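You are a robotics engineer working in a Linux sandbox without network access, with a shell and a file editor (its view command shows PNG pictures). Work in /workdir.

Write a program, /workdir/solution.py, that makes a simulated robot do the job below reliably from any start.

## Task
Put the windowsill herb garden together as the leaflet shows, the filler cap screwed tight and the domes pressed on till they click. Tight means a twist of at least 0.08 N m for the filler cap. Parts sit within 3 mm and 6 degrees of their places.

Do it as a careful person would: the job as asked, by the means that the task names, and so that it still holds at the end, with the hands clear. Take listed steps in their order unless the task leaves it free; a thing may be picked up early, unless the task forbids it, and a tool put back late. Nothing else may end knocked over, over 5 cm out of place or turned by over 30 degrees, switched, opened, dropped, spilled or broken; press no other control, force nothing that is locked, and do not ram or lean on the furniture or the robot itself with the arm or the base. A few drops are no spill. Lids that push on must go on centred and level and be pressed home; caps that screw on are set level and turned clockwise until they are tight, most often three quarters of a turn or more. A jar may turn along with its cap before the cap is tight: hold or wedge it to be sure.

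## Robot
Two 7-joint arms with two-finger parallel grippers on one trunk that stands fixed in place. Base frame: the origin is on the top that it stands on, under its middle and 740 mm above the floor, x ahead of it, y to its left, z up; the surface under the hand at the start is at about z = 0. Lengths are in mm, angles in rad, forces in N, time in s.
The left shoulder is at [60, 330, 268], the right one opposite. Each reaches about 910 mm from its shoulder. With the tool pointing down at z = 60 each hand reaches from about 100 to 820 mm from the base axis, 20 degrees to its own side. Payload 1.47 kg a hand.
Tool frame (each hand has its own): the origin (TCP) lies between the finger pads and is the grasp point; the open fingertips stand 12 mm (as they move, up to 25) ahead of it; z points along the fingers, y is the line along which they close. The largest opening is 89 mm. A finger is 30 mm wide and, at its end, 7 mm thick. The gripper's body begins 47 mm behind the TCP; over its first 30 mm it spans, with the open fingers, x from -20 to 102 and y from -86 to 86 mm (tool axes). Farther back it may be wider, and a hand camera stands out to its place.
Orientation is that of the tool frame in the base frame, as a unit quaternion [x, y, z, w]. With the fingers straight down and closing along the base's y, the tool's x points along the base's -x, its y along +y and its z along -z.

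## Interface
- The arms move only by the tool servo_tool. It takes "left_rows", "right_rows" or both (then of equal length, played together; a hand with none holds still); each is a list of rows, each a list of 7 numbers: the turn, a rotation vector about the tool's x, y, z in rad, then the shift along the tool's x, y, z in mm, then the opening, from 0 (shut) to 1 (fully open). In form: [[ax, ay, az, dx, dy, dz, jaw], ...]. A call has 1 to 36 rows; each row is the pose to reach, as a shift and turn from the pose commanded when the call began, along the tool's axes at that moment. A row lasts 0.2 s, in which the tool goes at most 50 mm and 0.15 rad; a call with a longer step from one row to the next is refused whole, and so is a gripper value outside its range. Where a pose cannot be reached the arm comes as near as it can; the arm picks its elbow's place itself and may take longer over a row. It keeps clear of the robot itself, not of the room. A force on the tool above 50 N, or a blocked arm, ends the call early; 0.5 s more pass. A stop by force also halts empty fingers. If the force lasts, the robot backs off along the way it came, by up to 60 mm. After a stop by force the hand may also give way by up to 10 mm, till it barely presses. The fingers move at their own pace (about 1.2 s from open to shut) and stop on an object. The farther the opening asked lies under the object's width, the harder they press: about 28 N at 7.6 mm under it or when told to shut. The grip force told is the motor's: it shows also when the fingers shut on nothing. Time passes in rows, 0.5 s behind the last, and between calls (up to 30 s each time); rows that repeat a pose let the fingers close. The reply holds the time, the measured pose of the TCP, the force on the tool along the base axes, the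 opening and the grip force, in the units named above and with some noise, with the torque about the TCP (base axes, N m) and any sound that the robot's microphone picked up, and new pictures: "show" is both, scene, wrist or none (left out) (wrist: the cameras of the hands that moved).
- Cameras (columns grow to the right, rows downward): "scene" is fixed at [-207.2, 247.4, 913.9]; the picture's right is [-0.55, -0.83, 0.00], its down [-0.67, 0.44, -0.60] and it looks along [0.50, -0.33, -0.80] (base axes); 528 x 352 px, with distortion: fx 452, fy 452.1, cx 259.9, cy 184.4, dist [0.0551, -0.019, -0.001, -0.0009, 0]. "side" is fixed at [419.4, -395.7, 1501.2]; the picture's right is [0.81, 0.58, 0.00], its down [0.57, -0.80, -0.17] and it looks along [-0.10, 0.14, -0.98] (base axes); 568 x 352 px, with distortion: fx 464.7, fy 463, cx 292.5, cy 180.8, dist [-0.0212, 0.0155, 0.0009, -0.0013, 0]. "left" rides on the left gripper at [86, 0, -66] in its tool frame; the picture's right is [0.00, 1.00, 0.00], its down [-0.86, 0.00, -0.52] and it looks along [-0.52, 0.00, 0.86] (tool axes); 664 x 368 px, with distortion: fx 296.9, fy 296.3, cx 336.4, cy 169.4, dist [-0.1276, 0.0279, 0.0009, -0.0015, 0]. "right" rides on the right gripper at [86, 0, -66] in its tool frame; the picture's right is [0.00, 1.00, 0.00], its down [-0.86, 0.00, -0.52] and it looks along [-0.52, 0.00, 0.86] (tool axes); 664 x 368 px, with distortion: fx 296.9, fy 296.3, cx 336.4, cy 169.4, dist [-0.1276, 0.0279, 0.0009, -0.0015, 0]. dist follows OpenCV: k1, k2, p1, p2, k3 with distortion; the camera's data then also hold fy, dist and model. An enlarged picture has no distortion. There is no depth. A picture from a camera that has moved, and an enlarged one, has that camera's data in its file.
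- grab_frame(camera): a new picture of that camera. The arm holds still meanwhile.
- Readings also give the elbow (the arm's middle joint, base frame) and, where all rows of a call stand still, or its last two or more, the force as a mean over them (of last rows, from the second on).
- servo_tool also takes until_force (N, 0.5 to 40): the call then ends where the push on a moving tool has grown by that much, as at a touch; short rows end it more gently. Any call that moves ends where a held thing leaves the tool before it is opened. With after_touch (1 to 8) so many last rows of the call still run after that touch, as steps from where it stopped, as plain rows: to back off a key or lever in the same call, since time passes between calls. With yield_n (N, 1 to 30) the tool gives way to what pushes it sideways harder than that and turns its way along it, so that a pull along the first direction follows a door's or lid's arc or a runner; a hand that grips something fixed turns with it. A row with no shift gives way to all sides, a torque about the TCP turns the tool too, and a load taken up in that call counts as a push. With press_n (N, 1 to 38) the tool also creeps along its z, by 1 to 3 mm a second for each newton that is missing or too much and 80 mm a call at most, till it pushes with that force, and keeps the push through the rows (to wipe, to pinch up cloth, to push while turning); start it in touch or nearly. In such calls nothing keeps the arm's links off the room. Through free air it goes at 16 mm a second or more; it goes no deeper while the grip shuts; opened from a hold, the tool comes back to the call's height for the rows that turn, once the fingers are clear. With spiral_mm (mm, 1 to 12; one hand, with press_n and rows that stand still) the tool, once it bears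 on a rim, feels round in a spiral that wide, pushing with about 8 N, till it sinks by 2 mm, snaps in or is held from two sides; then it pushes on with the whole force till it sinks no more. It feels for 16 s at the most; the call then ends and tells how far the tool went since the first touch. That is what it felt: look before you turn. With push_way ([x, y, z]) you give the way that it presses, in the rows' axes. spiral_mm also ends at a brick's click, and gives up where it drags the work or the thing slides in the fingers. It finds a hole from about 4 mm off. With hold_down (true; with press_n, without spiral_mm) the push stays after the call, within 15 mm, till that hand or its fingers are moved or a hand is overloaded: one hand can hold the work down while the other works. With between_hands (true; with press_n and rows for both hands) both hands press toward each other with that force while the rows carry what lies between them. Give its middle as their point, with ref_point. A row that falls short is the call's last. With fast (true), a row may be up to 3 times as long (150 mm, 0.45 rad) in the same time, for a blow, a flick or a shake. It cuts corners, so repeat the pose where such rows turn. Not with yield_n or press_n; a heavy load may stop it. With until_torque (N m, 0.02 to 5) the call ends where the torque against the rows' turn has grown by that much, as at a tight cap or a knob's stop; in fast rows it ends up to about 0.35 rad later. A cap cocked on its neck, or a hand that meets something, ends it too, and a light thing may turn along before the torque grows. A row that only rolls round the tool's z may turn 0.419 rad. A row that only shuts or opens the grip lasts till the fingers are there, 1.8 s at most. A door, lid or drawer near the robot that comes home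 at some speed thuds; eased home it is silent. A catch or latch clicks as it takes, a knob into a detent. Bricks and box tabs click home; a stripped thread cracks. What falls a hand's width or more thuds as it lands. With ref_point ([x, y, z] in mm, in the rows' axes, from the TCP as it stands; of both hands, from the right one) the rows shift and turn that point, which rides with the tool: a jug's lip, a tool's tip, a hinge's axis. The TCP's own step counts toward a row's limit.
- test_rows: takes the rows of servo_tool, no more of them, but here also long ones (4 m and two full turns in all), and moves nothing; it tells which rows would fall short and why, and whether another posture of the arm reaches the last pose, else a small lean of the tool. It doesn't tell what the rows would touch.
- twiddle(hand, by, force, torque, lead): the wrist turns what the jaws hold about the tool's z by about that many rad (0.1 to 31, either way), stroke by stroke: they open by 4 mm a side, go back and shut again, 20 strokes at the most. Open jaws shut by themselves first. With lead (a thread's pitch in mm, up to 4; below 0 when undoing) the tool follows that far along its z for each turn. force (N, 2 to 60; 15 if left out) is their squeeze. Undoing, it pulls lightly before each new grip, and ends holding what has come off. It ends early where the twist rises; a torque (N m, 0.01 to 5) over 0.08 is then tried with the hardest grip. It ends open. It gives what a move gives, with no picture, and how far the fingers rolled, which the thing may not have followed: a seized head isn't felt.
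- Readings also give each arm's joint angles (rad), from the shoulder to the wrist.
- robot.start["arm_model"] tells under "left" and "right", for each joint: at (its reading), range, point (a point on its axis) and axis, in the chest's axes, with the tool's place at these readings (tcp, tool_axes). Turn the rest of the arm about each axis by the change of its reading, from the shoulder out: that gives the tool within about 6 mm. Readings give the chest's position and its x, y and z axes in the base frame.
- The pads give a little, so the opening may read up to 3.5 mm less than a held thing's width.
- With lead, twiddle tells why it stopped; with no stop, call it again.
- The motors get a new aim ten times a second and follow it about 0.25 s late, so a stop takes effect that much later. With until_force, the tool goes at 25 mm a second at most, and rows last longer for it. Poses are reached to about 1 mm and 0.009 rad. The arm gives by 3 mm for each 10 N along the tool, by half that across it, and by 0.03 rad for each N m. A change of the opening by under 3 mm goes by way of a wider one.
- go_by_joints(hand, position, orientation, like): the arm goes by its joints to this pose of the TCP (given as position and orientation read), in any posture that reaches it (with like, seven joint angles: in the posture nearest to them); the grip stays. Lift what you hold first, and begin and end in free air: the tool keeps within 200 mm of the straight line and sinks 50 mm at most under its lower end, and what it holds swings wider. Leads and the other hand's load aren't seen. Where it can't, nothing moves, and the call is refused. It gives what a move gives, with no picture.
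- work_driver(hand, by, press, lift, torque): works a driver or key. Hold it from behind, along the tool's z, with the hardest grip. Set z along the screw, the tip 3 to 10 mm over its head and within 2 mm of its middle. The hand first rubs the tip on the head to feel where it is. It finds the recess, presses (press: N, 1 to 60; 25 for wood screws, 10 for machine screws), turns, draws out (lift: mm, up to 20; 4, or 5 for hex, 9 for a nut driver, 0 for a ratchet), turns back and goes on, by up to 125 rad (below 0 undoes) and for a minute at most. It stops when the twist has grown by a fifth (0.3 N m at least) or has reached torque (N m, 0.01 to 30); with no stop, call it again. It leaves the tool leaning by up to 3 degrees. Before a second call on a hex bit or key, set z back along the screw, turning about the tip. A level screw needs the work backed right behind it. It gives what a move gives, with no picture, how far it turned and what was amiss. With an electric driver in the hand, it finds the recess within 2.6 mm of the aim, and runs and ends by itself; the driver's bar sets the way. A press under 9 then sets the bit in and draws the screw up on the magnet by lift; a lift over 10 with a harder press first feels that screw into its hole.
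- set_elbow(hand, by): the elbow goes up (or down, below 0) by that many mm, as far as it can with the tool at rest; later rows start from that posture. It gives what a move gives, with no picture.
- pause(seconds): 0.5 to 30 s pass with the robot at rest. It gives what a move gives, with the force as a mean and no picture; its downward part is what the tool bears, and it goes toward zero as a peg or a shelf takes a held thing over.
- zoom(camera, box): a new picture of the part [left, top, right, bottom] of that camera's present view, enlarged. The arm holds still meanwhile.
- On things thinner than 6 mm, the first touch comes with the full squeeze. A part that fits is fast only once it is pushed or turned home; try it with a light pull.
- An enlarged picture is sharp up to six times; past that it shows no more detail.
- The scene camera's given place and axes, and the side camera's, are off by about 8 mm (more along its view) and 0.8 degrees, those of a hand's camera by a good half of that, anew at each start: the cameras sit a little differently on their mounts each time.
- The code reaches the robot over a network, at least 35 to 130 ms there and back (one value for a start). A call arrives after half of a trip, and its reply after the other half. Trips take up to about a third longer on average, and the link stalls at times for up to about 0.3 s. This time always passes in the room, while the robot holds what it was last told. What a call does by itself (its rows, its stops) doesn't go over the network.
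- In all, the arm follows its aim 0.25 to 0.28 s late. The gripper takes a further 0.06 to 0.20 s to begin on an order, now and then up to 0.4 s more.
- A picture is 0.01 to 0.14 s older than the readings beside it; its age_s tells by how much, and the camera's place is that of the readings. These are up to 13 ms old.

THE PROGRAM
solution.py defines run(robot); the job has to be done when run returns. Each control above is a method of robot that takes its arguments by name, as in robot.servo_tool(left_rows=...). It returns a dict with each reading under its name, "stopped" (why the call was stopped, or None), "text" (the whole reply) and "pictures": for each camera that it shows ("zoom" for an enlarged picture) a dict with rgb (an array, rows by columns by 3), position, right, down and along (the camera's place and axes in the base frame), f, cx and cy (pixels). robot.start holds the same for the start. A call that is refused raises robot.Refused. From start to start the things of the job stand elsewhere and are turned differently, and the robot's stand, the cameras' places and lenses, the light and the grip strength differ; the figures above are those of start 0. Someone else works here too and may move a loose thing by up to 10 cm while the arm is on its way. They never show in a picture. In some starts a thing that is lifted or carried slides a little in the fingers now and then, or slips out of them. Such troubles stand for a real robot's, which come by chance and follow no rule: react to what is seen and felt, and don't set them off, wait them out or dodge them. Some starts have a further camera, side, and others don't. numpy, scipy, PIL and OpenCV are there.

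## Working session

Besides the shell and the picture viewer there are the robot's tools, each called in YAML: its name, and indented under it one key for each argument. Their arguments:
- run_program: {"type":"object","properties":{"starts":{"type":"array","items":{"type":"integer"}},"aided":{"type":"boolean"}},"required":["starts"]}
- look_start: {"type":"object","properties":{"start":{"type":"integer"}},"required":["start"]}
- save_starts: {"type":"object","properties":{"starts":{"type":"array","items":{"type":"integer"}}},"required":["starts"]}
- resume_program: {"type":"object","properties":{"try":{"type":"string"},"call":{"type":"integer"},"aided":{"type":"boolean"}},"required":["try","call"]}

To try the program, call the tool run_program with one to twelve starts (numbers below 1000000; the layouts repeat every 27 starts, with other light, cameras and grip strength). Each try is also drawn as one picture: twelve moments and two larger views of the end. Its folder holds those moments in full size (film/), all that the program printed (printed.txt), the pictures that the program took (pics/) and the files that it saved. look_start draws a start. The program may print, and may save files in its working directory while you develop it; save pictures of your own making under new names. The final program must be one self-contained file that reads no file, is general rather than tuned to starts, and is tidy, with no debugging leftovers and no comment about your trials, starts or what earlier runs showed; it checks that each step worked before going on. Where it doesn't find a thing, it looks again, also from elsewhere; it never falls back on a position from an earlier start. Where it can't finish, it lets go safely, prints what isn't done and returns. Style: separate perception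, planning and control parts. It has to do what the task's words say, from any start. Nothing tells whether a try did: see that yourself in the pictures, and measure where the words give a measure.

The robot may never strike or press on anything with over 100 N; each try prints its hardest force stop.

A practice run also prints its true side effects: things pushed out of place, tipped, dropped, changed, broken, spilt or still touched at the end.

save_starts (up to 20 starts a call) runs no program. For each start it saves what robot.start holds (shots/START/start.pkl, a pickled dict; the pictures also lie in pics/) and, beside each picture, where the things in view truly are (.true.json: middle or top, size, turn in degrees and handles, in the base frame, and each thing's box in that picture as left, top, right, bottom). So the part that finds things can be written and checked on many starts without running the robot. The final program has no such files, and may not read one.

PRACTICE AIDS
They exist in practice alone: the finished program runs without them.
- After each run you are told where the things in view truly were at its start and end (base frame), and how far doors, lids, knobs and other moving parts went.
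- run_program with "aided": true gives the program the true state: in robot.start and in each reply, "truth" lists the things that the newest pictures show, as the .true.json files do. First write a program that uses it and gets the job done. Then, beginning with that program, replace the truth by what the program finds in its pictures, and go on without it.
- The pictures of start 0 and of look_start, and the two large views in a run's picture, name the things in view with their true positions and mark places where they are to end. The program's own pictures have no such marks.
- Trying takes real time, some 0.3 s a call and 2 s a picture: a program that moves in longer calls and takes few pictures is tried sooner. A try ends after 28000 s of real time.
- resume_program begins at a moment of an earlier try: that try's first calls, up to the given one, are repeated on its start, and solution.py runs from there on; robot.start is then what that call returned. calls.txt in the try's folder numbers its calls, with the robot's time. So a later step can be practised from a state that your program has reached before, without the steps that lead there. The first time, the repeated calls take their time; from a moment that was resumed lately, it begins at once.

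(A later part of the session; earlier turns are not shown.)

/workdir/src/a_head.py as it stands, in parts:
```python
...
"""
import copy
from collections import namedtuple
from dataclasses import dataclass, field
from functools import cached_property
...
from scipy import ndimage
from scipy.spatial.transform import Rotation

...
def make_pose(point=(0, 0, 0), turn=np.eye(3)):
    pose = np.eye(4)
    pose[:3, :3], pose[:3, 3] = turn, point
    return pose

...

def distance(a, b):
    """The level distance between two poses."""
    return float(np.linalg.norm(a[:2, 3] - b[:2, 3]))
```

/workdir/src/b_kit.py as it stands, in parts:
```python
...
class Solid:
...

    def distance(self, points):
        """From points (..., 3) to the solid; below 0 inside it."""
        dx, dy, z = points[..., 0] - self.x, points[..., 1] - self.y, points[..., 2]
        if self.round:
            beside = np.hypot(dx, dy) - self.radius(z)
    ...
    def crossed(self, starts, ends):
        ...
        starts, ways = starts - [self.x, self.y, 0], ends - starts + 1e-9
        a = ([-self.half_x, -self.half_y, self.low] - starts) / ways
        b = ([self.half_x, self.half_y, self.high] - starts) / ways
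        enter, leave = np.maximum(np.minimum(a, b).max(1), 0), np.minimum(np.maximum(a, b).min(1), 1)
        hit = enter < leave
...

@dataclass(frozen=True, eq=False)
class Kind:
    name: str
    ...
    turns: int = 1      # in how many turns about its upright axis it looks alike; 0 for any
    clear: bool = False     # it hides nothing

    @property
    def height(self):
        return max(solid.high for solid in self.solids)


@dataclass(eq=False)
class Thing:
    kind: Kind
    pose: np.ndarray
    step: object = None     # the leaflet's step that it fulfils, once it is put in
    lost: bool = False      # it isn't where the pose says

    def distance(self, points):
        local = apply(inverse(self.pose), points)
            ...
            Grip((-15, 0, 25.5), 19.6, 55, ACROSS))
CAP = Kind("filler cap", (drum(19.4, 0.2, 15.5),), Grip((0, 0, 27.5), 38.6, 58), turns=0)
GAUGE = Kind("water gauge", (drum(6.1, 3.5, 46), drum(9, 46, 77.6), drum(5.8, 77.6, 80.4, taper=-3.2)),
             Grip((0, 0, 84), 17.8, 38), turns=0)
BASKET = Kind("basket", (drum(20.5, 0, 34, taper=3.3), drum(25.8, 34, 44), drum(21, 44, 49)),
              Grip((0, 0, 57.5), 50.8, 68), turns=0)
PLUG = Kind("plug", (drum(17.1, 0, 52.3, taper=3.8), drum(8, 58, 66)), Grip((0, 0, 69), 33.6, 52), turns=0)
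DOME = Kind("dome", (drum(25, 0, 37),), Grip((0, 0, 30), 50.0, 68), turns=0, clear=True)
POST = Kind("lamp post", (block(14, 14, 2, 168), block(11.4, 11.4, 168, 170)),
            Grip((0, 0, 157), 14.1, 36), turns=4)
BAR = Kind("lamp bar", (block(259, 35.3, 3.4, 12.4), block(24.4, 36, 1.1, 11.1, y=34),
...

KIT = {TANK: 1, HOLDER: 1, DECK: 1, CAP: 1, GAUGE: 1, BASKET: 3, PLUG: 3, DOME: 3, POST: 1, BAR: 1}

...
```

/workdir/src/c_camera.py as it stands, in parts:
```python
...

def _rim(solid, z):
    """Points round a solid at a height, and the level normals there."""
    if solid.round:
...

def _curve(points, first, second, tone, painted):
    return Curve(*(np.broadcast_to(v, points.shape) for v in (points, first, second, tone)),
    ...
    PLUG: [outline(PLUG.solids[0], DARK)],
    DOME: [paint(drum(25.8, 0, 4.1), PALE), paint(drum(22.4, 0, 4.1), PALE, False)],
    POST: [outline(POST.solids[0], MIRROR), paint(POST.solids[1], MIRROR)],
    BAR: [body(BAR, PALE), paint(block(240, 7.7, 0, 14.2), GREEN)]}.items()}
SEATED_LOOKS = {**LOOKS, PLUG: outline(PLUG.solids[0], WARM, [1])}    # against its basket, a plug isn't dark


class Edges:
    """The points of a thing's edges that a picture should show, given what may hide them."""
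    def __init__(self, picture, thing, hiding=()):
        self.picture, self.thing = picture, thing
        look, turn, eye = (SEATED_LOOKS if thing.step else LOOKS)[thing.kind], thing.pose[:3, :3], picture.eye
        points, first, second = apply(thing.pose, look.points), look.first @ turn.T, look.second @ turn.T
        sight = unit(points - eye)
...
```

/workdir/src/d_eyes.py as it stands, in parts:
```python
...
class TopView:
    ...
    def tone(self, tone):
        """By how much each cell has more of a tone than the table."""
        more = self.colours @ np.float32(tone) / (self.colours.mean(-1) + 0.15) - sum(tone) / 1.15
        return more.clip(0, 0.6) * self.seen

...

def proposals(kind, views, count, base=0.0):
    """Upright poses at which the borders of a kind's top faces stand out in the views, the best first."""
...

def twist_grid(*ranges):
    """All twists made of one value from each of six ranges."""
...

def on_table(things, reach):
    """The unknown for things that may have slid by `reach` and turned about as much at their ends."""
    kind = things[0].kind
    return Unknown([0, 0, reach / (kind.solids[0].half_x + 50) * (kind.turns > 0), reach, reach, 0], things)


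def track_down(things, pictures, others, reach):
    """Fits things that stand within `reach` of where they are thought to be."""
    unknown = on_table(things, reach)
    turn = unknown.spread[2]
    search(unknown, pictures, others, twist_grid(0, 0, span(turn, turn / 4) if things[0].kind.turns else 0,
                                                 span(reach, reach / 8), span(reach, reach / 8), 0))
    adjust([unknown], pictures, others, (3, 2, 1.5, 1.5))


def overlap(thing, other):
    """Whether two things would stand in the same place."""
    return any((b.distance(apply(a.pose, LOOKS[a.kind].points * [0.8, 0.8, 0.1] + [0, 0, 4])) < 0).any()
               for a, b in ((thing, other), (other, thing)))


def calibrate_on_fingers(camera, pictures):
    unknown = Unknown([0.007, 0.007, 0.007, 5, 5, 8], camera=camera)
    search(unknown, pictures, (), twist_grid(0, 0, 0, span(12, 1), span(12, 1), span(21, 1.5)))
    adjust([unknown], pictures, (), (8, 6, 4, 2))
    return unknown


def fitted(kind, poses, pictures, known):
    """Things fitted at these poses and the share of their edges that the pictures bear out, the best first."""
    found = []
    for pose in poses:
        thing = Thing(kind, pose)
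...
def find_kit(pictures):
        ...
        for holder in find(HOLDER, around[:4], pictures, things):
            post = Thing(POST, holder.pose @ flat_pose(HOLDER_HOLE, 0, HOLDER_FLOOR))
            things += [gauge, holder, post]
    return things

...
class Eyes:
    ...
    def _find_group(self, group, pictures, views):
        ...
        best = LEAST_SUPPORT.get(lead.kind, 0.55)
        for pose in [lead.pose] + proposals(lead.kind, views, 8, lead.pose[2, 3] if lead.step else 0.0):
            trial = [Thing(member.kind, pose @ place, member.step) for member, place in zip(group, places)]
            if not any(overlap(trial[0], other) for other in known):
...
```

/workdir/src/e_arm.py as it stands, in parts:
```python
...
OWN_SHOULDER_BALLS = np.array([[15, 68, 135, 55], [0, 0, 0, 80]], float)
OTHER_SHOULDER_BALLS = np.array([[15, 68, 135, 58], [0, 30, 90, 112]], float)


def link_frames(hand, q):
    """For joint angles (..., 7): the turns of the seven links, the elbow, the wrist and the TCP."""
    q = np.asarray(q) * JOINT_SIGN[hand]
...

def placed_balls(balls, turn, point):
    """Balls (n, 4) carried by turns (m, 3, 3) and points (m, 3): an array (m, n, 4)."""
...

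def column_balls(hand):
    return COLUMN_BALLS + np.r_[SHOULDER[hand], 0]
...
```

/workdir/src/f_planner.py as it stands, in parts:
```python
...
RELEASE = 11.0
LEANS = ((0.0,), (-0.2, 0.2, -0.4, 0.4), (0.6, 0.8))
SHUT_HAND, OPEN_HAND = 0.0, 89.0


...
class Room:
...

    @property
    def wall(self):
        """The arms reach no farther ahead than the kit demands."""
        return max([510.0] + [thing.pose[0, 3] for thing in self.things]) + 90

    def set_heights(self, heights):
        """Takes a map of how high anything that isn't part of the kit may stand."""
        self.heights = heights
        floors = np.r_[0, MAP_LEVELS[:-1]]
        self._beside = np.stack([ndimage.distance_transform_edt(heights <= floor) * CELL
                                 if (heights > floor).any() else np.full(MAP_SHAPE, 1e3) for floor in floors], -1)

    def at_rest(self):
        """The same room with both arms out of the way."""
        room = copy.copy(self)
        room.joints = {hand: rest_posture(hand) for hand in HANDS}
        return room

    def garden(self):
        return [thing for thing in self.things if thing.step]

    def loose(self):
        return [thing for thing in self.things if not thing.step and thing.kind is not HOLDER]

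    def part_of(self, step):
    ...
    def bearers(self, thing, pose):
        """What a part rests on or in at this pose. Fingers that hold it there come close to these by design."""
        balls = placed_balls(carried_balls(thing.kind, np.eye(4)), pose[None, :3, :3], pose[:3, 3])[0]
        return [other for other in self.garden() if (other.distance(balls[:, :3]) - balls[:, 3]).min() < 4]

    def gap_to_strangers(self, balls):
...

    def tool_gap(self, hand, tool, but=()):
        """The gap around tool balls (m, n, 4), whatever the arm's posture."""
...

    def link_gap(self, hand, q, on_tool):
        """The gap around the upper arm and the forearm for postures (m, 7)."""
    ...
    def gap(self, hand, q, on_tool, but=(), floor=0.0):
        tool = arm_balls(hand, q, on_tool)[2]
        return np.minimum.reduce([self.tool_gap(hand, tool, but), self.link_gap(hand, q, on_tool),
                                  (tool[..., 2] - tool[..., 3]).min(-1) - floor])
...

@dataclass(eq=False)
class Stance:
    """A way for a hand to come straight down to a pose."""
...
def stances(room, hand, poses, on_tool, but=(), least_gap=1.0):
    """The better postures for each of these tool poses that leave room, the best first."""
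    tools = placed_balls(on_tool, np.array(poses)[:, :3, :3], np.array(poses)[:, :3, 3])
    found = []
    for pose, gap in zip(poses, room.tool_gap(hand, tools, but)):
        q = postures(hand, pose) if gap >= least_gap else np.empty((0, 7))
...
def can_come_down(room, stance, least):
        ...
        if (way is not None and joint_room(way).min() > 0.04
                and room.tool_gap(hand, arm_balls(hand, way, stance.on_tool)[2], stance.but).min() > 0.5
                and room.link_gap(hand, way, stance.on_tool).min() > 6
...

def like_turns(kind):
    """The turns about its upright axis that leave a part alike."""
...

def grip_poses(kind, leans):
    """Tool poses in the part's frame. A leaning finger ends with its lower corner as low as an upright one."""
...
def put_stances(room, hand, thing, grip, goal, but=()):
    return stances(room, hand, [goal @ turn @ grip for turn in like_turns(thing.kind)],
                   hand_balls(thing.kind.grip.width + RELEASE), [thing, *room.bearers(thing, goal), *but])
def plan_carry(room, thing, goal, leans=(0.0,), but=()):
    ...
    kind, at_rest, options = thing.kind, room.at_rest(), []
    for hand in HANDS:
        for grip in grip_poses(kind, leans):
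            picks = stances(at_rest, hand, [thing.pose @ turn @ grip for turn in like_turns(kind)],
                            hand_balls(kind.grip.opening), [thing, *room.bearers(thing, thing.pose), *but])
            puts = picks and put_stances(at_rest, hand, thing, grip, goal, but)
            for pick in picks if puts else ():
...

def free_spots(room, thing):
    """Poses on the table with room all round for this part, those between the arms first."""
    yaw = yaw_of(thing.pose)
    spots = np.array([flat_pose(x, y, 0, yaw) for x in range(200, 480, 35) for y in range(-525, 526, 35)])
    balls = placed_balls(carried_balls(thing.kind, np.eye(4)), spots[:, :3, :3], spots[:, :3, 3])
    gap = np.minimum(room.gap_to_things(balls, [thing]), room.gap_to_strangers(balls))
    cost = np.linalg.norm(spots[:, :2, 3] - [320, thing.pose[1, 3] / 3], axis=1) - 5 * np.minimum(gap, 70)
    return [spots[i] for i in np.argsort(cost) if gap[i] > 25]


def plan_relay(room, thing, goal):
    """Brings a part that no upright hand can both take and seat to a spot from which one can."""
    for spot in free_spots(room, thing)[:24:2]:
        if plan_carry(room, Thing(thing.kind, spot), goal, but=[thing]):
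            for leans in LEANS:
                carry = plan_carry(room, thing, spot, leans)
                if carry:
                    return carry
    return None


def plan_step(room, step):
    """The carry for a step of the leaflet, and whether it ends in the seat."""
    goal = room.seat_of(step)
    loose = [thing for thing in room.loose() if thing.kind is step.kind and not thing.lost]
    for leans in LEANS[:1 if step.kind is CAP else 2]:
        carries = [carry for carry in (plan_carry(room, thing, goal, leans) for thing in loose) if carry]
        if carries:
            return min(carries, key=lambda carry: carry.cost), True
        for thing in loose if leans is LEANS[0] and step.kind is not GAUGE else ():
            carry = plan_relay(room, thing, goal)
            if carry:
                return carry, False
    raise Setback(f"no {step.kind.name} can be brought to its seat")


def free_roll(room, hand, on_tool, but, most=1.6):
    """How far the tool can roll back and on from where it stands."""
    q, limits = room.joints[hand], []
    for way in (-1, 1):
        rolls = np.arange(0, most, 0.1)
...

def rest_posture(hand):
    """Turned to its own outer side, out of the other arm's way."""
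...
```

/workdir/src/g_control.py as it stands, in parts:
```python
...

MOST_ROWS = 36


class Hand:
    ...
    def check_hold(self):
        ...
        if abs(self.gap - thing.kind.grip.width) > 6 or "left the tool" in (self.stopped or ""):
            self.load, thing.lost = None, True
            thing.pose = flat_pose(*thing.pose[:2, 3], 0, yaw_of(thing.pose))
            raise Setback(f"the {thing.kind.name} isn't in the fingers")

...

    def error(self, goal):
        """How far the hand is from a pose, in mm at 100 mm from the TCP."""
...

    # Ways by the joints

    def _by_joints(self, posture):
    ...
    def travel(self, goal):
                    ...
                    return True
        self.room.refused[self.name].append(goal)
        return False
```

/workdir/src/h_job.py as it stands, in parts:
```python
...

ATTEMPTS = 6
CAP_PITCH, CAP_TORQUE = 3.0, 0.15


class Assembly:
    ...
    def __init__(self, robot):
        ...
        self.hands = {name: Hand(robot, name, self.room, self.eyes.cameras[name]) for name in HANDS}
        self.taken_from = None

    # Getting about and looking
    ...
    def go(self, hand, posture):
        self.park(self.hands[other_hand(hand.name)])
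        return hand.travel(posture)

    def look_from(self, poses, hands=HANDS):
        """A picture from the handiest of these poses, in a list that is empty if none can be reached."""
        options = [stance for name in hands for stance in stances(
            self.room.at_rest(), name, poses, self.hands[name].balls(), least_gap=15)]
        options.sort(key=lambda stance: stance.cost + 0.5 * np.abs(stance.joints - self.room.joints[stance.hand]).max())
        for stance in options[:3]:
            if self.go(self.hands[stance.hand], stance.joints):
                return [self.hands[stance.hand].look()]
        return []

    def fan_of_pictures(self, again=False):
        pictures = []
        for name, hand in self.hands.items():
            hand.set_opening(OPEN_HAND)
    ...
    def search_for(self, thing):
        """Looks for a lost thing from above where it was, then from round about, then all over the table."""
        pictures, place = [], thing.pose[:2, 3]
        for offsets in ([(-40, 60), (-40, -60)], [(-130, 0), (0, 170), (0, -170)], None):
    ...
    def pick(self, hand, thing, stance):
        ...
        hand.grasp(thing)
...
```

```bash
cd /workdir && cp -r src tmp/src_ctx5 && python3 - <<'E'
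import re
def edit(f,*pairs):
    s=open('src/'+f).read()
    for a,b in zip(pairs[::2],pairs[1::2]):
        assert s.count(a)==1,(f,s.count(a),a[:80])
        s=s.replace(a,b)
    open('src/'+f,'w').write(s)
def cut(f,a,b):
    s=open('src/'+f).read();i=s.index(a);return s[i:s.index(b,i)]
open('tools/ed.py','w').write('''def edit(f,*pairs):
    s=open('/workdir/src/'+f).read()
    for a,b in zip(pairs[::2],pairs[1::2]):
        assert s.count(a)==1,(f,s.count(a),a[:80])
        s=s.replace(a,b)
    open('/workdir/src/'+f,'w').write(s)
def cut(f,a,b=None):
    s=open('/workdir/src/'+f).read();i=s.index(a);return s[i:s.index(b,i) if b else None]
''')
edit('a_head.py','''    pose = np.eye(4)
    pose[:3, :3], pose[:3, 3] = turn, point
''','''    pose = np.zeros(np.shape(turn)[:-2] + (4, 4))
    pose[..., :3, :3], pose[..., :3, 3], pose[..., 3, 3] = turn, point, 1
''','import copy\n','import copy\nimport re\n','from scipy.spatial.transform','from scipy.spatial import ConvexHull\nfrom scipy.spatial.transform',
cut('a_head.py','def distance(a, b)')  if 0 else '''

def distance(a, b):
    """The level distance between two poses."""
    return float(np.linalg.norm(a[:2, 3] - b[:2, 3]))
''','''

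def distance(a, b):
    """The level distance between two poses."""
    return float(np.linalg.norm(a[:2, 3] - b[:2, 3]))
''')
rim=cut('c_camera.py','def _rim(','def _curve')
edit('c_camera.py',rim,'')
s=open('src/c_camera.py').read();s=re.sub(r'_rim\(solid, ',r'solid.rim(',s);open('src/c_camera.py','w').write(s)
rim=''.join('    '+l if l.strip() else l for l in rim.rstrip().replace('_rim(solid, z)','rim(self, z)').replace('solid.','self.').replace('round a solid','round the solid').splitlines(True))
edit('b_kit.py','    def distance(self, points):\n        """From points',rim+'\n\n    def distance(self, points):\n        """From points',
'''        a = ([-self.half_x, -self.half_y, self.low] - starts) / ways
        b = ([self.half_x, self.half_y, self.high] - starts) / ways
''','''        half = np.maximum(self.halves(self.low), self.halves(self.high))
        a, b = ([0, 0, self.low] - half - starts) / ways, ([0, 0, self.high] + half - starts) / ways
''',
'''    clear: bool = False     # it hides nothing
''','''    clear: bool = False     # it hides nothing
    falls: tuple = ()   # the tilts at which it may come to rest after a fall
''',
'''        return max(solid.high for solid in self.solids)
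''','''        return max(solid.high for solid in self.solids)

    @cached_property
    def rims(self):
        return np.vstack([np.zeros(3)] + [solid.rim(z)[0] for solid in self.solids for z in (solid.low, solid.high)])

    def resting(self, tilt):
        """Its pose on a level face at this tilt, with its middle over the origin."""
        turn = rot_y(tilt)
        return make_pose((-self.height / 2 * np.sin(tilt), 0, -(self.rims @ turn[2]).min()), turn)
''',
'''    def distance(self, points):
        local''','''    @property
    def fallen(self):
        return tilt_of(self.pose) > 0.6

    @property
    def on_its_side(self):
        return abs(self.pose[2, 2]) < 0.8

    @property
    def middle(self):
        return apply(self.pose, (0, 0, self.kind.height / 2))

    @property
    def levels(self):
        """The heights of its lowest and its highest point."""
        heights = apply(self.pose, self.kind.rims)[:, 2]
        return heights.min(), heights.max()

    def spun(self, yaw):
        """Its pose after a turn about the upright through its middle."""
        return make_pose(self.middle, rot_z(yaw)) @ make_pose(-self.middle) @ self.pose

    def distance(self, points):
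        local''',
'Grip((0, 0, 27.5), 38.6, 58), turns=0)','Grip((0, 0, 27.5), 38.6, 58), turns=0,\n           falls=(np.pi / 2, np.pi))',
'Grip((0, 0, 84), 17.8, 38), turns=0)','Grip((0, 0, 84), 17.8, 38), turns=0, falls=(1.51,))',
'Grip((0, 0, 57.5), 50.8, 68), turns=0)','Grip((0, 0, 57.5), 50.8, 68), turns=0, falls=(1.33, np.pi))',
'Grip((0, 0, 69), 33.6, 52), turns=0)','Grip((0, 0, 69), 33.6, 52), turns=0,\n            falls=(1.5,))',
'''DOME = Kind("dome", (drum(25, 0, 37),), Grip((0, 0, 30), 50.0, 68), turns=0, clear=True)''',
'''DOME = Kind("dome", (drum(25.8, 0, 4.1), drum(23, 4.1, 25, taper=-1.5), drum(15, 25, 36.5, taper=-8)),
            Grip((0, 0, 30), 50.0, 68), turns=0, clear=True, falls=(np.pi / 2, 1.99, np.pi))''',
'Grip((0, 0, 157), 14.1, 36), turns=4)','Grip((0, 0, 157), 14.1, 36), turns=4, falls=(np.pi / 2,))')
edit('c_camera.py','''against its basket, a plug isn't dark
''','''against its basket, a plug isn't dark
FALLEN_LOOKS = {**LOOKS, DOME: joined([outline(solid, tone) for solid, tone in zip(DOME.solids[::-1],
                                                                                   (GREEN, GREEN, PALE))])}
''','''        look, turn, eye = (SEATED_LOOKS if thing.step else LOOKS)[thing.kind], thing.pose[:3, :3], picture.eye
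''','''        look = (SEATED_LOOKS if thing.step else FALLEN_LOOKS if thing.fallen else LOOKS)[thing.kind]
        turn, eye = thing.pose[:3, :3], picture.eye
''','''paint(drum(25.8, 0, 4.1), PALE)''','''paint(DOME.solids[0], PALE)''')

# ---- eyes
edit('d_eyes.py',
'''        more = self.colours @ np.float32(tone) / (self.colours.mean(-1) + 0.15) - sum(tone) / 1.15
''','''        colours = self.colours / (self.colours.mean(-1, keepdims=True) + 0.15) - 1 / 1.15
        more = colours @ np.float32(tone) if any(tone) else 3 * np.linalg.norm(colours, axis=-1)
''',
cut('d_eyes.py','def proposals(','def twist_grid'),'''def top_borders(kind):
    """For each top face of an upright kind: its height and tone, and its border's points and normals."""
    look = paint(drum(5, 0, 62), GREEN) if kind is PLUG else LOOKS[kind]    # a plug's sprout shows best
    top = look.first[:, 2] == 1
    points, normals = look.points[top], unit(look.second[top, :2])
    faces, face_of = np.unique(np.c_[points[:, 2], look.tones[top]], axis=0, return_inverse=True)
    return [(face[0], face[1:], points[face_of == i, :2], normals[face_of == i]) for i, face in enumerate(faces)]


def fallen_border(kind, tilt):
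    """The same for the one outline that a fallen kind has from above."""
    rims = apply(kind.resting(tilt), kind.rims)
    corners = rims[ConvexHull(rims[:, :2]).vertices, :2]
    sides = np.roll(corners, -1, 0) - corners
    starts = np.r_[0, np.cumsum(np.linalg.norm(sides, axis=1))]
    along = np.arange(0, starts[-1], CELL)
    side = np.searchsorted(starts, along, "right") - 1
    ways = unit(sides[side])
    return [(rims[:, 2].mean(), FALLEN_LOOKS[kind].tones[0], corners[side] + ways * (along - starts[side])[:, None],
             ways[:, ::-1] * [1, -1])]


def proposals(kind, views, count, base=0.0, tilt=0.0, where=True):
    """Poses at this height and tilt at which a kind's borders stand out in the views, the best first."""
    borders, lying = fallen_border(kind, tilt) if tilt else top_borders(kind), 0 < tilt < np.pi
    maps = [tone_map(views, base + height, tone) for height, tone, _, _ in borders]
    best, best_yaw = np.zeros(MAP_SHAPE), np.zeros(MAP_SHAPE)
    for yaw in np.arange(0, 2 * np.pi / (lying or kind.turns), 0.07) if lying or kind.turns else [0.0]:
        turn = rot_z(yaw)[:2, :2].T
        score = where * sum(cv2.filter2D(layer, -1, border_filter(points @ turn, normals @ turn))
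                            for layer, (_, _, points, normals) in zip(maps, borders))
        best_yaw[score > best] = yaw
        best = np.maximum(best, score)
    cells = np.argwhere((best == ndimage.maximum_filter(best, 7)) & (best > 0.3 * best.max()))
    cells = cells[np.argsort(-best[tuple(cells.T)])[:count]]
    return [flat_pose(*(MAP_CORNER + CELL * cell), base, best_yaw[tuple(cell)] + way) @ kind.resting(tilt)
            for cell in cells for way in ((0, np.pi) if lying else (0,))]


def landing_places(kind, views, known):
    """Poses to try for a part that may have come to rest anyhow: on the table, on the garden or in the holder."""
    poses, cells = [], cell_centres()
    for base in (0.0, TANK.height):
        free = np.all([thing.distance(cells + [0, 0, base + 4]) > 3 for thing in known], 0)
        if base:
            free &= np.any([thing.distance(cells + [0, 0, base - 4]) < 0 for thing in known], 0)
        for tilt in (0.0, *kind.falls):
            poses += proposals(kind, views, 2 if base else 5, base, tilt, free)
    return poses + [pose for thing in known if thing.kind is HOLDER and kind in IN_HOLDER
                    for pose in holder_holes(thing)]


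''',
cut('d_eyes.py','def on_table(','def calibrate_on'),'''def on_table(things, reach):
    """The unknown for things that may have slid by `reach` and turned about as much at their ends."""
    lead, kind = things[0], things[0].kind
    if lead.on_its_side:
        level = flat_pose(*lead.middle, np.arctan2(lead.pose[1, 2], lead.pose[0, 2]))
        return Unknown([0, 1 / kind.height, reach / (kind.height / 2 + 10), reach, reach, 0.3], things, level)
    return Unknown([0, 0, reach / (kind.solids[0].half_x + 50) * (kind.turns > 0), reach, reach, 0], things)


def track_down(things, pictures, others, reach):
    """Fits things that stand within `reach` of where they are thought to be."""
    unknown = on_table(things, reach)
    turn = unknown.spread[2]
    search(unknown, pictures, others, twist_grid(0, 0, span(turn, turn / 4) if turn > 1e-3 else 0,
                                                 span(reach, reach / 8), span(reach, reach / 8), 0))
    adjust([unknown], pictures, others, (3, 2, 1.5, 1.5))


def overlap(thing, other):
    """Whether two things would stand in the same place."""
    for a, b in ((thing, other), (other, thing)):
        if a.kind is HOLDER and b.kind in IN_HOLDER and a.distance(b.pose[:3, 3]) < 0 and not b.fallen:
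            return False
    for a, b in ((thing, other), (other, thing)):
        points = 0.2 * a.middle + 0.8 * apply(a.pose, a.kind.rims)
        points[:, 2] = a.levels[0] + 4
        if (b.distance(points) < 0).any():
            return True
    return False


''',
'''            post = Thing(POST, holder.pose @ flat_pose(HOLDER_HOLE, 0, HOLDER_FLOOR))
            things += [gauge, holder, post]
''','''            things += [gauge, holder, Thing(POST, holder_holes(holder)[0])]
''',
'''        for pose in [lead.pose] + proposals(lead.kind, views, 8, lead.pose[2, 3] if lead.step else 0.0):
''','''        for pose in [lead.pose] + (proposals(lead.kind, views, 8, lead.pose[2, 3]) if lead.step else
                                   landing_places(lead.kind, views, known)):
''')
edit('b_kit.py','''KIT = {TANK''','''IN_HOLDER = (GAUGE, POST)
KIT = {TANK''','''@dataclass(frozen=True, eq=False)
class Step''','''def holder_holes(holder):
    return [holder.pose @ flat_pose(x, 0, HOLDER_FLOOR) for x in (HOLDER_HOLE, -HOLDER_HOLE)]


@dataclass(frozen=True, eq=False)
class Step''')

# ---- arm
edit('e_arm.py',cut('e_arm.py','def placed_balls(','def column_balls'),'''def placed_balls(balls, poses):
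    """Balls (n, 4) carried by poses (m, 4, 4): an array (m, n, 4)."""
    centres = np.einsum("mij,nj->mni", poses[:, :3, :3], balls[:, :3]) + poses[:, None, :3, 3]
    return np.concatenate([centres, np.broadcast_to(balls[:, 3:], centres.shape[:2] + (1,))], -1)


def arm_balls(hand, q, on_tool):
    """The balls of the upper arm, the forearm and the tool for postures (m, 7)."""
    turns, elbow, _, point = link_frames(hand, q)
    return (placed_balls(UPPER_ARM_BALLS, make_pose(SHOULDER[hand], turns[2])),
            placed_balls(FOREARM_BALLS, make_pose(elbow, turns[3])), placed_balls(on_tool, make_pose(point, turns[6])))


def shoulder_balls(hand, q, balls):
    mirror = [1, -1 if hand == "left" else 1, 1, 1]
    return placed_balls(balls * mirror, make_pose(SHOULDER[hand], rot_z(q[:, 0] * JOINT_SIGN[hand][0])))


''',
'''OTHER_SHOULDER_BALLS = np.array([[15, 68, 135, 58], [0, 30, 90, 112]], float)
''','''OTHER_SHOULDER_BALLS = np.array([[15, 68, 135, 58], [0, 30, 90, 112]], float)
# So it does between its hands and its columns, however far the fingers are open. These are in the tool's frame.
BERTH_BALLS = np.array([[0, 50, -55, 64], [0, -50, -55, 64], [72, 0, -86, 58]]
                       + [[0, 0, z, 80] for z in (-130, -180, -230)], float)
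''')

# ---- planner
edit('f_planner.py',
'LEANS = ((0.0,), (-0.2, 0.2, -0.4, 0.4), (0.6, 0.8))\n','LEANS = ((0.0,), (-0.2, 0.2, -0.4, 0.4), (0.6, 0.8))\nMOST_PITCH = 1.6    # by how much a hand can tip a part between taking it and putting it down\n',
'''        balls = placed_balls(carried_balls(thing.kind, np.eye(4)), pose[None, :3, :3], pose[:3, 3])[0]
        return [other for other in self.garden() if (other.distance(balls[:, :3]) - balls[:, 3]).min() < 4]
''','''        balls, off_table = carried_balls(thing.kind, pose), Thing(thing.kind, pose).levels[0] > 8
        return [other for other in self.garden()
                if off_table and (other.distance(balls[:, :3]) - balls[:, 3]).min() < 4]
''',
cut('f_planner.py','    def tool_gap(','    def link_gap'),'''    def tool_gap(self, hand, poses, on_tool, but=()):
        """The gap around the tool at poses (m, 4, 4), whatever the arm's posture. Fingers may be near the table."""
        tool, columns = placed_balls(on_tool, poses), np.vstack([column_balls(name) for name in HANDS])[None]
        behind = tool[:, on_tool[:, 2] < -40]
        return np.minimum.reduce([
            self.gap_to_things(tool, but), self.gap_to_strangers(tool), (behind[..., 2] - behind[..., 3]).min(-1) - 4,
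            ball_gap(tool, self.robot_balls(hand)), ball_gap(tool, columns),
            ball_gap(placed_balls(BERTH_BALLS, poses), columns)])

''',
'''        tool = arm_balls(hand, q, on_tool)[2]
        return np.minimum.reduce([self.tool_gap(hand, tool, but), self''','''        poses = forward(hand, q)
        tool = placed_balls(on_tool, poses)
        return np.minimum.reduce([self.tool_gap(hand, poses, on_tool, but), self''',
'''    tools = placed_balls(on_tool, np.array(poses)[:, :3, :3], np.array(poses)[:, :3, 3])
''','','room.tool_gap(hand, tools, but)','room.tool_gap(hand, np.array(poses), on_tool, but)',
'room.tool_gap(hand, arm_balls(hand, way, stance.on_tool)[2], stance.but)','room.tool_gap(hand, forward(hand, way), stance.on_tool, stance.but)',
cut('f_planner.py','def like_turns(','def grip_poses'),'''def like_poses(kind, pose):
    """The poses, turned about the upright, that serve a part as well as this one."""
    count = kind.turns or 24
    return [Thing(kind, pose).spun(2 * np.pi * i / count) for i in range(count)]


def nearest_like(kind, goal, in_tool, tool):
    """The tool pose nearest to `tool` that gives a held part this pose, or one that is alike."""
    between = tool @ in_tool @ inverse(goal)
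    yaw = np.arctan2(between[1, 0] - between[0, 1], between[0, 0] + between[1, 1])
    if kind.turns:
        yaw = np.round(yaw * kind.turns / (2 * np.pi)) * 2 * np.pi / kind.turns
    return Thing(kind, goal).spun(yaw) @ inverse(in_tool)


def lowest_fingertip(pose, gap):
    return apply(pose, [[x, 0, fingertip(gap)] for x in (-15, 15)])[:, 2].min()


''',
'''@dataclass(eq=False)
class Carry''','''def tipping_grips(thing, goal):
    """Tool poses in a fallen part's frame that lean one way where it lies and the other way at its goal."""
    kind, tip = thing.kind, fingertip(thing.kind.grip.width)
    start, end, grips = tilt_of(thing.pose), tilt_of(goal), []
    for slight in (0.25, 0.45, 0.6):    # the lean at that end at which the camera is on the lower side
        for heading, lean in ((0, start - slight), (np.pi, -end - slight)):
            grip = tool_pose((0, 0, kind.grip.point[2] - tip + 4), heading, lean) @ make_pose((0, 0, 9 - tip))
            for pose in (thing.pose, goal):
                short = Thing(kind, pose).levels[0] + 2.5 - lowest_fingertip(pose @ grip, kind.grip.width)
                grip = inverse(pose) @ raised(pose @ grip, max(short, 0))
            grips.append(grip)
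    return grips


@dataclass(eq=False)
class Carry''',
'[goal @ turn @ grip for turn in like_turns(thing.kind)],','[pose @ grip for pose in like_poses(thing.kind, goal)],',
'''    for hand in HANDS:
        for grip in grip_poses(kind, leans):
            picks = stances(at_rest, hand, [thing.pose @ turn @ grip for turn in like_turns(kind)],
                            hand_balls(kind.grip.opening), [thing, *room.bearers(thing, thing.pose), *but])
''','''    poses = [thing.pose] if thing.on_its_side else like_poses(kind, thing.pose)
    for hand in HANDS:
        for grip in tipping_grips(thing, goal) if thing.fallen else grip_poses(kind, leans):
            picks = stances(at_rest, hand, [pose @ grip for pose in poses], hand_balls(kind.grip.opening),
                            [thing, *room.bearers(thing, thing.pose), *but])
''',
cut('f_planner.py','def free_spots(','def free_roll'),'''def free_spots(room, thing):
    """Upright poses on the table with room all round for this part, those between the arms first."""
    yaw = yaw_of(thing.pose)
    spots = np.array([flat_pose(x, y, 0, yaw) for x in range(200, 480, 35) for y in range(-525, 526, 35)])
    balls = placed_balls(carried_balls(thing.kind, np.eye(4)), spots)
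    gap = np.minimum(room.gap_to_things(balls), room.gap_to_strangers(balls))
    cost = np.linalg.norm(spots[:, :2, 3] - [320, thing.pose[1, 3] / 3], axis=1) - 5 * np.minimum(gap, 70)
    return [spots[i] for i in np.argsort(cost) if gap[i] > 25]


def first_carry(room, thing, goals, all_leans=LEANS[:1]):
    """A carry to the first of these goals for which there is one; else None."""
    carries = (plan_carry(room, thing, goal, leans) for goal in goals for leans in all_leans)
    return next(filter(None, carries), None)


def plan_relay(room, thing, goal):
    """Brings a part that no upright hand can both take and seat to a spot from which one can."""
    spots = (spot for spot in free_spots(room, thing)[:24:2]
             if plan_carry(room, Thing(thing.kind, spot), goal, but=[thing]))
    return first_carry(room, thing, spots, LEANS)


def plan_righting(room, thing):
    """Stands a fallen part up, or tips it as far toward that as one carry can."""
    if thing.kind in IN_HOLDER:
        holes = [hole for holder in room.things if holder.kind is HOLDER for hole in holder_holes(holder)]
        return first_carry(room, thing, [hole for hole in holes
                                         if all(distance(hole, other.pose) > 15 for other in room.loose())])
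    rest = thing.kind.resting(max(tilt_of(thing.pose) - MOST_PITCH, 0))
    spots = free_spots(room, thing)
    nearest = sorted(spots[:60], key=lambda spot: distance(spot, thing.pose))
    return first_carry(room, thing, [spot @ rest for spot in spots[:6:2] + nearest[:9:3]])


def plan_clearing(room, parts):
    """Takes a loose neighbour away that may be what keeps the fingers from these parts."""
    def gap(other):
        return min(other.distance(apply(part.pose, part.kind.rims)).min() for part in parts)

    neighbours = [other for other in room.loose() if other not in parts and other.kind not in IN_HOLDER
                  and not other.lost and not other.fallen and gap(other) < 70]
    carries = (first_carry(room, other, free_spots(room, other)[:6:2]) for other in sorted(neighbours, key=gap))
    return next(filter(None, carries), None)


def carries_for(room, kind, seat):
    """The plans for getting a part of this kind to a seat or nearer to it, the more direct first; some are None."""
    parts = [thing for thing in room.loose() if thing.kind is kind and not thing.lost]
    parts = [part for part in parts if np.linalg.norm(part.middle - Thing(kind, seat).middle) < 45] or parts
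    upright = [part for part in parts if not part.fallen]
    for leans in LEANS[:1 if kind is CAP else 2]:
        carries = filter(None, (plan_carry(room, part, seat, leans) for part in upright))
        yield min(carries, key=lambda carry: carry.cost, default=None)
        if leans is LEANS[0] and kind is not GAUGE:
            yield from (plan_relay(room, part, seat) for part in upright)
    for part in parts:
        if part.fallen:
            yield plan_righting(room, part)
            yield plan_carry(room, part, seat) if kind in IN_HOLDER else None
    yield plan_clearing(room, parts) if parts else None


def plan_step(room, step):
    """The next carry for a step of the leaflet, and whether it ends in the seat."""
    seat = room.seat_of(step)
    carry = next(filter(None, carries_for(room, step.kind, seat)), None)
    if carry is None:
        raise Setback(f"no {step.kind.name} can be brought to its seat")
    return carry, carry.goal is seat


''')

# ---- control
edit('g_control.py',
'''            self.load, thing.lost = None, True
            thing.pose = flat_pose(*thing.pose[:2, 3], 0, yaw_of(thing.pose))
''','''            self.load, thing.lost = None, True
            thing.pose = raised(thing.pose, -thing.levels[0])
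''',
'''    def error(self, goal):''','''    def within_reach(self, poses):
        """How many of these poses, one after the other, the robot would go to in straight moves."""
        rows = [[*map(float, twist_of(inverse(self.pose) @ pose)), self.opening / OPEN_HAND] for pose in poses]
        reply = self.robot.test_rows(**{self.name + "_rows": rows}) if rows else {}
        first_short = re.search(r"\\d+", reply.get(self.name + " hand would fall short", ""))
        return int(first_short.group()) - 1 if first_short else len(rows)

    def error(self, goal):''',
'''        self.room.refused[self.name].append(goal)
        return False
''','''        self.room.refused[self.name].append(goal)
        return False

    def take_up(self, stance):
        """Goes to where a stance's way down begins, and makes sure that the robot would go down from there."""
        if not self.travel(stance.hover):
            return False
        if self.within_reach([stance.pose]):
            return True
        self.room.refused[self.name].append(stance.hover)
        return False
''')
edit('f_planner.py',cut('f_planner.py','def free_roll(','def rest_posture'),'''def free_rolls(room, hand, on_tool, but, way):
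    """The rolls, in small steps one way from where the tool stands, that leave room round it."""
    rolls = way * np.arange(0.1, 1.6, 0.1)
    line = room.joints[hand] + np.outer(rolls, JOINT_SIGN[hand] * np.eye(7)[6])
    free = (room.gap(hand, line, on_tool, but) > 1) & (np.abs(line[:, 6]) < JOINT_HIGH[6] - 0.1)
    return rolls[:np.argmin(np.r_[free, False])]


''')
edit('h_job.py','ATTEMPTS = 6\nCAP_PITCH, CAP_TORQUE = 3.0, 0.15\n','''ATTEMPTS = 10
CAP_PITCH, CAP_TORQUE = 3.0, 0.15
CAP_TURN = (4.5, 16.0)      # the least and the most by which a cap that runs on its thread turns till it is tight
''',
'''        self.taken_from = None
''','''        self.taken_from = None      # where the part in the fingers was
''',
'''        pictures, place = [], thing.pose[:2, 3]''','''        pictures, place = [], thing.middle[:2]''',
cut('h_job.py','        if not self.go(hand, stance.hover):','        self.taken_from = thing.pose'),
'''        self.park(self.hands[other_hand(hand.name)])
        if not hand.take_up(stance):
            raise Setback(f"the {hand.name} arm finds no way to the {kind.name}")
        above = thing.levels[1] - lowest_fingertip(stance.pose, kind.grip.opening) + 12
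        self.eyes.locate(thing, hand.look(), 8)
        hand.come_down(raised(thing.pose @ grip, above))
        self.eyes.locate(thing, hand.look(), 3)
        goal = thing.pose @ grip
        hand.settle(raised(goal, above - 6))
        hand.move(goal, step=5, until_force=5)
        if hand.error(goal) > 4:
            thing.lost = True
            self.room.refused[hand.name].append(stance.hover)
            raise Setback(f"the fingers don't get down to the {kind.name}")
        hand.settle(raised(goal, 2 if hand.stopped else 0), until_force=5)
''',
'stance is None or hand.travel(stance.hover)','stance is None or hand.take_up(stance)',
cut('h_job.py','    def set_down(','    def insert('),'''    def set_down(self, hand, spot):
        """Puts the part down. Where it is let go at a tilt, it has to be looked at again."""
        thing = hand.load
        in_hole = thing.kind in IN_HOLDER and tilt_of(spot) < 0.1 and spot[2, 3] > 1
        goal = self.lower(hand, HOLDER.height - HOLDER_FLOOR if in_hole else 0, lambda picture: spot)
        if in_hole and hand.pose[2, 3] > goal[2, 3] + 7:
            hand.press(8, 4, spiral_mm=5)
        if hand.pose[2, 3] > goal[2, 3] + 7:
            raise Setback(f"the {thing.kind.name} doesn't come down to its place")
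        hand.let_go()
        thing.lost = tilt_of(spot) > 0.1
        if not thing.lost:
            thing.pose = flat_pose(*thing.pose[:2, 3], spot[2, 3], yaw_of(thing.pose))
        hand.rise()

    def put_away(self, hand):
        """Frees the hand. What came out of the holder can't stand well anywhere else."""
        spots = [] if hand.load.kind in IN_HOLDER else free_spots(self.room, hand.load)[:12]
        for spot in spots + [self.taken_from]:
            if self.bring(hand, spot):
                return self.set_down(hand, spot)
        raise Setback(f"there is no place for the {hand.load.kind.name}")

''',
cut('h_job.py','    def screw_tight(','    def confirm('),'''    def roll_range(self, hand, but):
        """How far back and on the hand may roll from where it stands, both for the room and for the robot."""
        limits = []
        for way in (-1, 1):
            rolls = free_rolls(self.room, hand.name, hand_balls(CAP.grip.width + 20), but, way)
            count = hand.within_reach([hand.pose @ flat_pose(0, 0, 0, roll) for roll in rolls])
            limits.append(rolls[count - 2] if count > 1 else 0.0)
        return max(limits[0], limits[1] - 1.9), limits[1]

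    def screw_tight(self, hand, seat):
        """Turns the cap in strokes that keep the hand clear of all round it, the fingertips above the deck."""
        cap = hand.load
        back, on = self.roll_range(hand, [cap, *self.room.bearers(cap, seat)])
        if on - back < 0.25:
            self.room.refused[hand.name].append(hand.joints)
            raise Setback(f"the {hand.name} hand has no room to turn the filler cap")
        hand.load, turned = None, 0.0
        start = make_pose((*hand.pose[:2, 3], seat[2, 3] + CAP.grip.point[2] + 3), hand.pose[:3, :3])
        for _ in range(int(CAP_TURN[1] / (on - back)) + 2):
            stroke = on - yaw_of(inverse(start) @ hand.pose)
            if stroke > 0.15:
                turned += hand.twiddle(stroke)
                if "rose" in (hand.stopped or ""):
                    if turned > CAP_TURN[0]:
                        return
                    turned += hand.twiddle(back - yaw_of(inverse(start) @ hand.pose) - 0.1)    # it is cocked
            hand.set_opening(CAP.grip.opening)
            hand.settle(start @ flat_pose(0, 0, 0, back))
        raise Setback("the filler cap doesn't get tight")

''',
'''            raise Setback(f"the {hand.name} arm finds no way with the {step.kind.name}")''','''            raise Setback(f"the {hand.name} arm finds no way with the {carry.thing.kind.name}")''',
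'''                thing.step = None
''','''                thing.step, thing.lost = None, True
''',
'ATTEMPTS = 10\nCAP_PITCH, CAP_TORQUE = 3.0, 0.15\n','ATTEMPTS = 10\n')
edit('g_control.py','MOST_ROWS = 36\n','MOST_ROWS = 36\nCAP_PITCH, CAP_TORQUE = 3.0, 0.15\n','''    # Ways by the joints
''','''    def twiddle(self, by):
        """Turns the cap between the fingers along its thread; gives how far they rolled."""
        reply = self.call("twiddle", hand=self.name, by=float(by), force=20, torque=CAP_TORQUE,
                          lead=float(np.copysign(CAP_PITCH, by)))
        self.opening = self.gap
        return np.copysign(reply["fingers rolled"], by)

    # Ways by the joints
''')
E
python3 build.py && cat tmp/det2.py && python3 tmp/feas.py 3 7 13 18 & 
sleep 5; cd /workdir; python3 tmp/feas.py 0 9 10 8; wait
```

```text
2025 lines
import sys,time;sys.path.insert(0,'tools')
from pv import *
from sol import *
for name in sys.argv[1:]:
    R=Run(name);t0=time.time();T=TR.true_room(S,R.start%27).things;pics=R.sel('survey');U=[];ref={}
    for h,c in R.cams.items():
        ref[h]=c.error;c.error=np.eye(4);c.table=table_colour(h,R.sel('survey',h));U.append(calibrate_on_fingers(c,pics))
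    K=find_kit(pics)
    adjust(U+[on_table([t],3) for t in K],pics,K,(4,3,2,2,1.5,1.5))
    print(name,len(K),' '.join('%s %.1f'%(t.kind.name[-4:],min(distance(t.pose,x.pose) for x in T if x.kind is t.kind)) for t in K),end=' ')
    for h,c in R.cams.items():
        d=CAMERA_IN_TOOL@inverse(ref[h])@c.error@inverse(CAMERA_IN_TOOL);print(apply(d,[0,0,100]),end='')
    H=stranger_heights(pics,K);print(' %.0fs'%(time.time()-t0))
    pickle.dump(({h:c.error for h,c in R.cams.items()},[(t.kind.name,t.pose) for t in K],H),open('tmp/stock_%s.pkl'%name,'wb'))
    V=[TopView(P) for P in pics];im=(sum(v.colours*v.seen[...,None] for v in V)/np.maximum(sum(v.seen for v in V),1)[...,None]*[150,140,110]).clip(0,255).astype(np.uint8)
    hm=cv2.applyColorMap((H/280*255).astype(np.uint8),cv2.COLORMAP_JET)[...,::-1].copy();hm[H==0]=im[H==0]
    cv2.imwrite('tmp/map_%s.png'%name,np.hstack([im[::-1,::-1],hm[::-1,::-1]])[...,::-1])
3 map eckL capR ugeR ketR ketL ketR>~0.4 ketL lugR lugL lugR omeR omeL omeL ostR barR 11s
0 map eckR capR ugeR ketL ketR ketR lugR lugL lugR omeL omeR omeR ostR barR 14s
7 map eckL capR>~0.4 capR ugeR ketL ketR ketR lugL lugR lugL omeL omeL omeL>~0.4 omeL ostR barR 15s
9 map eckL capR ugeL ketL ketL ketL> ketL lugL lugL lugL omeL omeL omeL ostR barR 14s
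13 map eckL capR ugeL ketL ketR ketL lugL lugR lugR omeL omeL omeR>~0.4 omeL ostR barR 13s
10 map eckR capR ugeR ketR ketR ketR lugR lugR lugR omeR omeR omeR>~0.4 omeR ostR barR 12s
18 map eckL capR ugeR ketL ketL ketR lugL lugL lugL omeL omeL omeL ostR~0.4 barR~0.4 14s
8 map eckR~0.2 capR ugeR ketR ketR ketR lugR lugR lugR omeR omeR omeL ostR barR 11s
```

```bash
cd /workdir && cat > tmp/pr5.py <<'E'
import sys,pickle,collections;sys.path.insert(0,'tools')
from sol import *
from scipy.optimize import least_squares
np.set_printoptions(precision=0,suppress=True,linewidth=200)
R=[e for e in pickle.load(open('tmp/bound2.pkl','rb')) if e['tag']=='other' and e['phi']>-1.5]
P=np.array([e['pose'] for e in R]);B=placed_balls(BERTH_BALLS,P);qo=R[0]['qo'][None];print(qo*57.3)
col=ball_gap(B,column_balls('left')[None])
def res(p): return np.minimum(col,ball_gap(B,shoulder_balls('left',qo,p.reshape(-1,4))))
p0=np.array([15,68,135,35,0,30,90,85,0,0,0,70,0,90,0,40.])
def f(p): g=res(p);return np.r_[np.where(g>0,2.5*g,g),(p-p0)*.15]
r=least_squares(f,p0,loss='cauchy',f_scale=10);print(r.x.reshape(-1,4))
T=collections.defaultdict(dict);room=Room();room.set_heights(np.zeros(MAP_SHAPE));room.joints={'left':qo[0]}
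now=room.tool_gap('right',P,hand_balls(68))
for e,g,n in zip(R,res(r.x.round()),now): T[e['phi'],e['lean'],e['z']][round(e['head']/np.pi*4)]='%4.0f/%-4.0f'%(g,n)
for k in sorted(T): print('%4.1f lean %.1f z %3d'%k,' '.join(T[k].get(i,' '*9) for i in range(8)))
E
python3 tmp/pr5.py
```

```text
[[-87. -10.   2. 103.   1.  87.  -0.]]
[[ 18.  64. 134.  30.]
 [-14.  68.  74.  42.]
 [ 11.  -4.   1.  58.]
 [  1.  83.   0.  31.]]
-0.9 lean 0.0 z  30   -2/-2    -14/-34     0/-5    -15/-36   -18/-38   -12/-32    -1/-6    -17/-38 
-0.9 lean 0.0 z  90   -7/-7     -7/-21    -7/-21    -7/-21    -7/-21    -7/-21    -7/-21    -7/-21 
-0.9 lean 0.0 z 150   -4/-4     -6/-15   -12/-17    -8/-17    -8/-17    -8/-17   -10/-15    -1/8   
-0.9 lean 0.0 z 220  -18/-26    -2/-10    -4/-23     1/-10     5/3      -1/-9      1/-17     1/7   
-0.9 lean 0.4 z  30   -5/-5     -5/-5      3/3      -5/-0     -4/-25   -24/-25    -6/-6    -12/-12 
-0.9 lean 0.4 z  90  -15/-15   -10/-10   -10/-6     -6/-19    -3/-31   -18/-47   -15/-15   -19/-19 
-0.9 lean 0.4 z 150    5/-3    -11/-12   -14/-14   -14/-20     3/-19    -5/-36   -20/-20     3/16  
-0.9 lean 0.4 z 220    8/-12   -11/-12    -1/-5     -6/-11     0/-16    11/-13    -7/-24     0/-9  
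-0.9 lean 0.8 z  30   -5/-5     21/21      3/3      20/42    -15/-22    -5/-5    -12/-12    14/14  
-0.9 lean 0.8 z  90  -17/-17    17/17    -10/-10     5/20              -17/-17   -16/-16     8/8   
-0.9 lean 0.8 z 150    2/-10    -2/-2    -11/-11     9/3               -10/-14   -15/-15    -1/-7  
-0.9 lean 0.8 z 220    6/-19   -12/-12     0/17     -7/-10              -3/-28   -17/-17     7/-17 
-0.3 lean 0.0 z  30   -8/3     -16/-5    -13/-2    -14/-3    -14/-3    -14/-3    -14/-3    -14/-3  
-0.3 lean 0.0 z  90  -11/-15   -11/-15    -5/-9    -11/-15   -11/-15   -11/-15    -3/-7    -11/-15 
-0.3 lean 0.0 z 150    2/46     -8/-5     -2/6      -5/-2      2/5      -9/-6     -2/7     -14/4   
-0.3 lean 0.0 z 220   14/14    -19/-7     -1/15     -1/-5      6/16    -20/-8      1/17     -8/1   
-0.3 lean 0.4 z  30   -1/-1     -1/-1                1/16     -2/4     -18/-26     3/3      -3/-3  
-0.3 lean 0.4 z  90   -3/9      -6/-6                3/-4      4/-13   -10/-23    -6/-6     -7/7   
-0.3 lean 0.4 z 150    4/28                         -3/-14   -12/-24   -11/-18    -8/-7     -3/32  
-0.3 lean 0.4 z 220    3/-6                                  -10/-17    -6/-8     -7/10      1/-2  
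-0.3 lean 0.8 z  30   -2/-2                                             -3/-3     -2/-2     24/24  
-0.3 lean 0.8 z  90    9/31                                            -18/-18   -10/-10     7/26  
-0.3 lean 0.8 z 150    1/17                                             -6/-17   -11/-11     2/20  
-0.3 lean 0.8 z 220    2/-12                                             1/-5    -14/11      2/-7  
```

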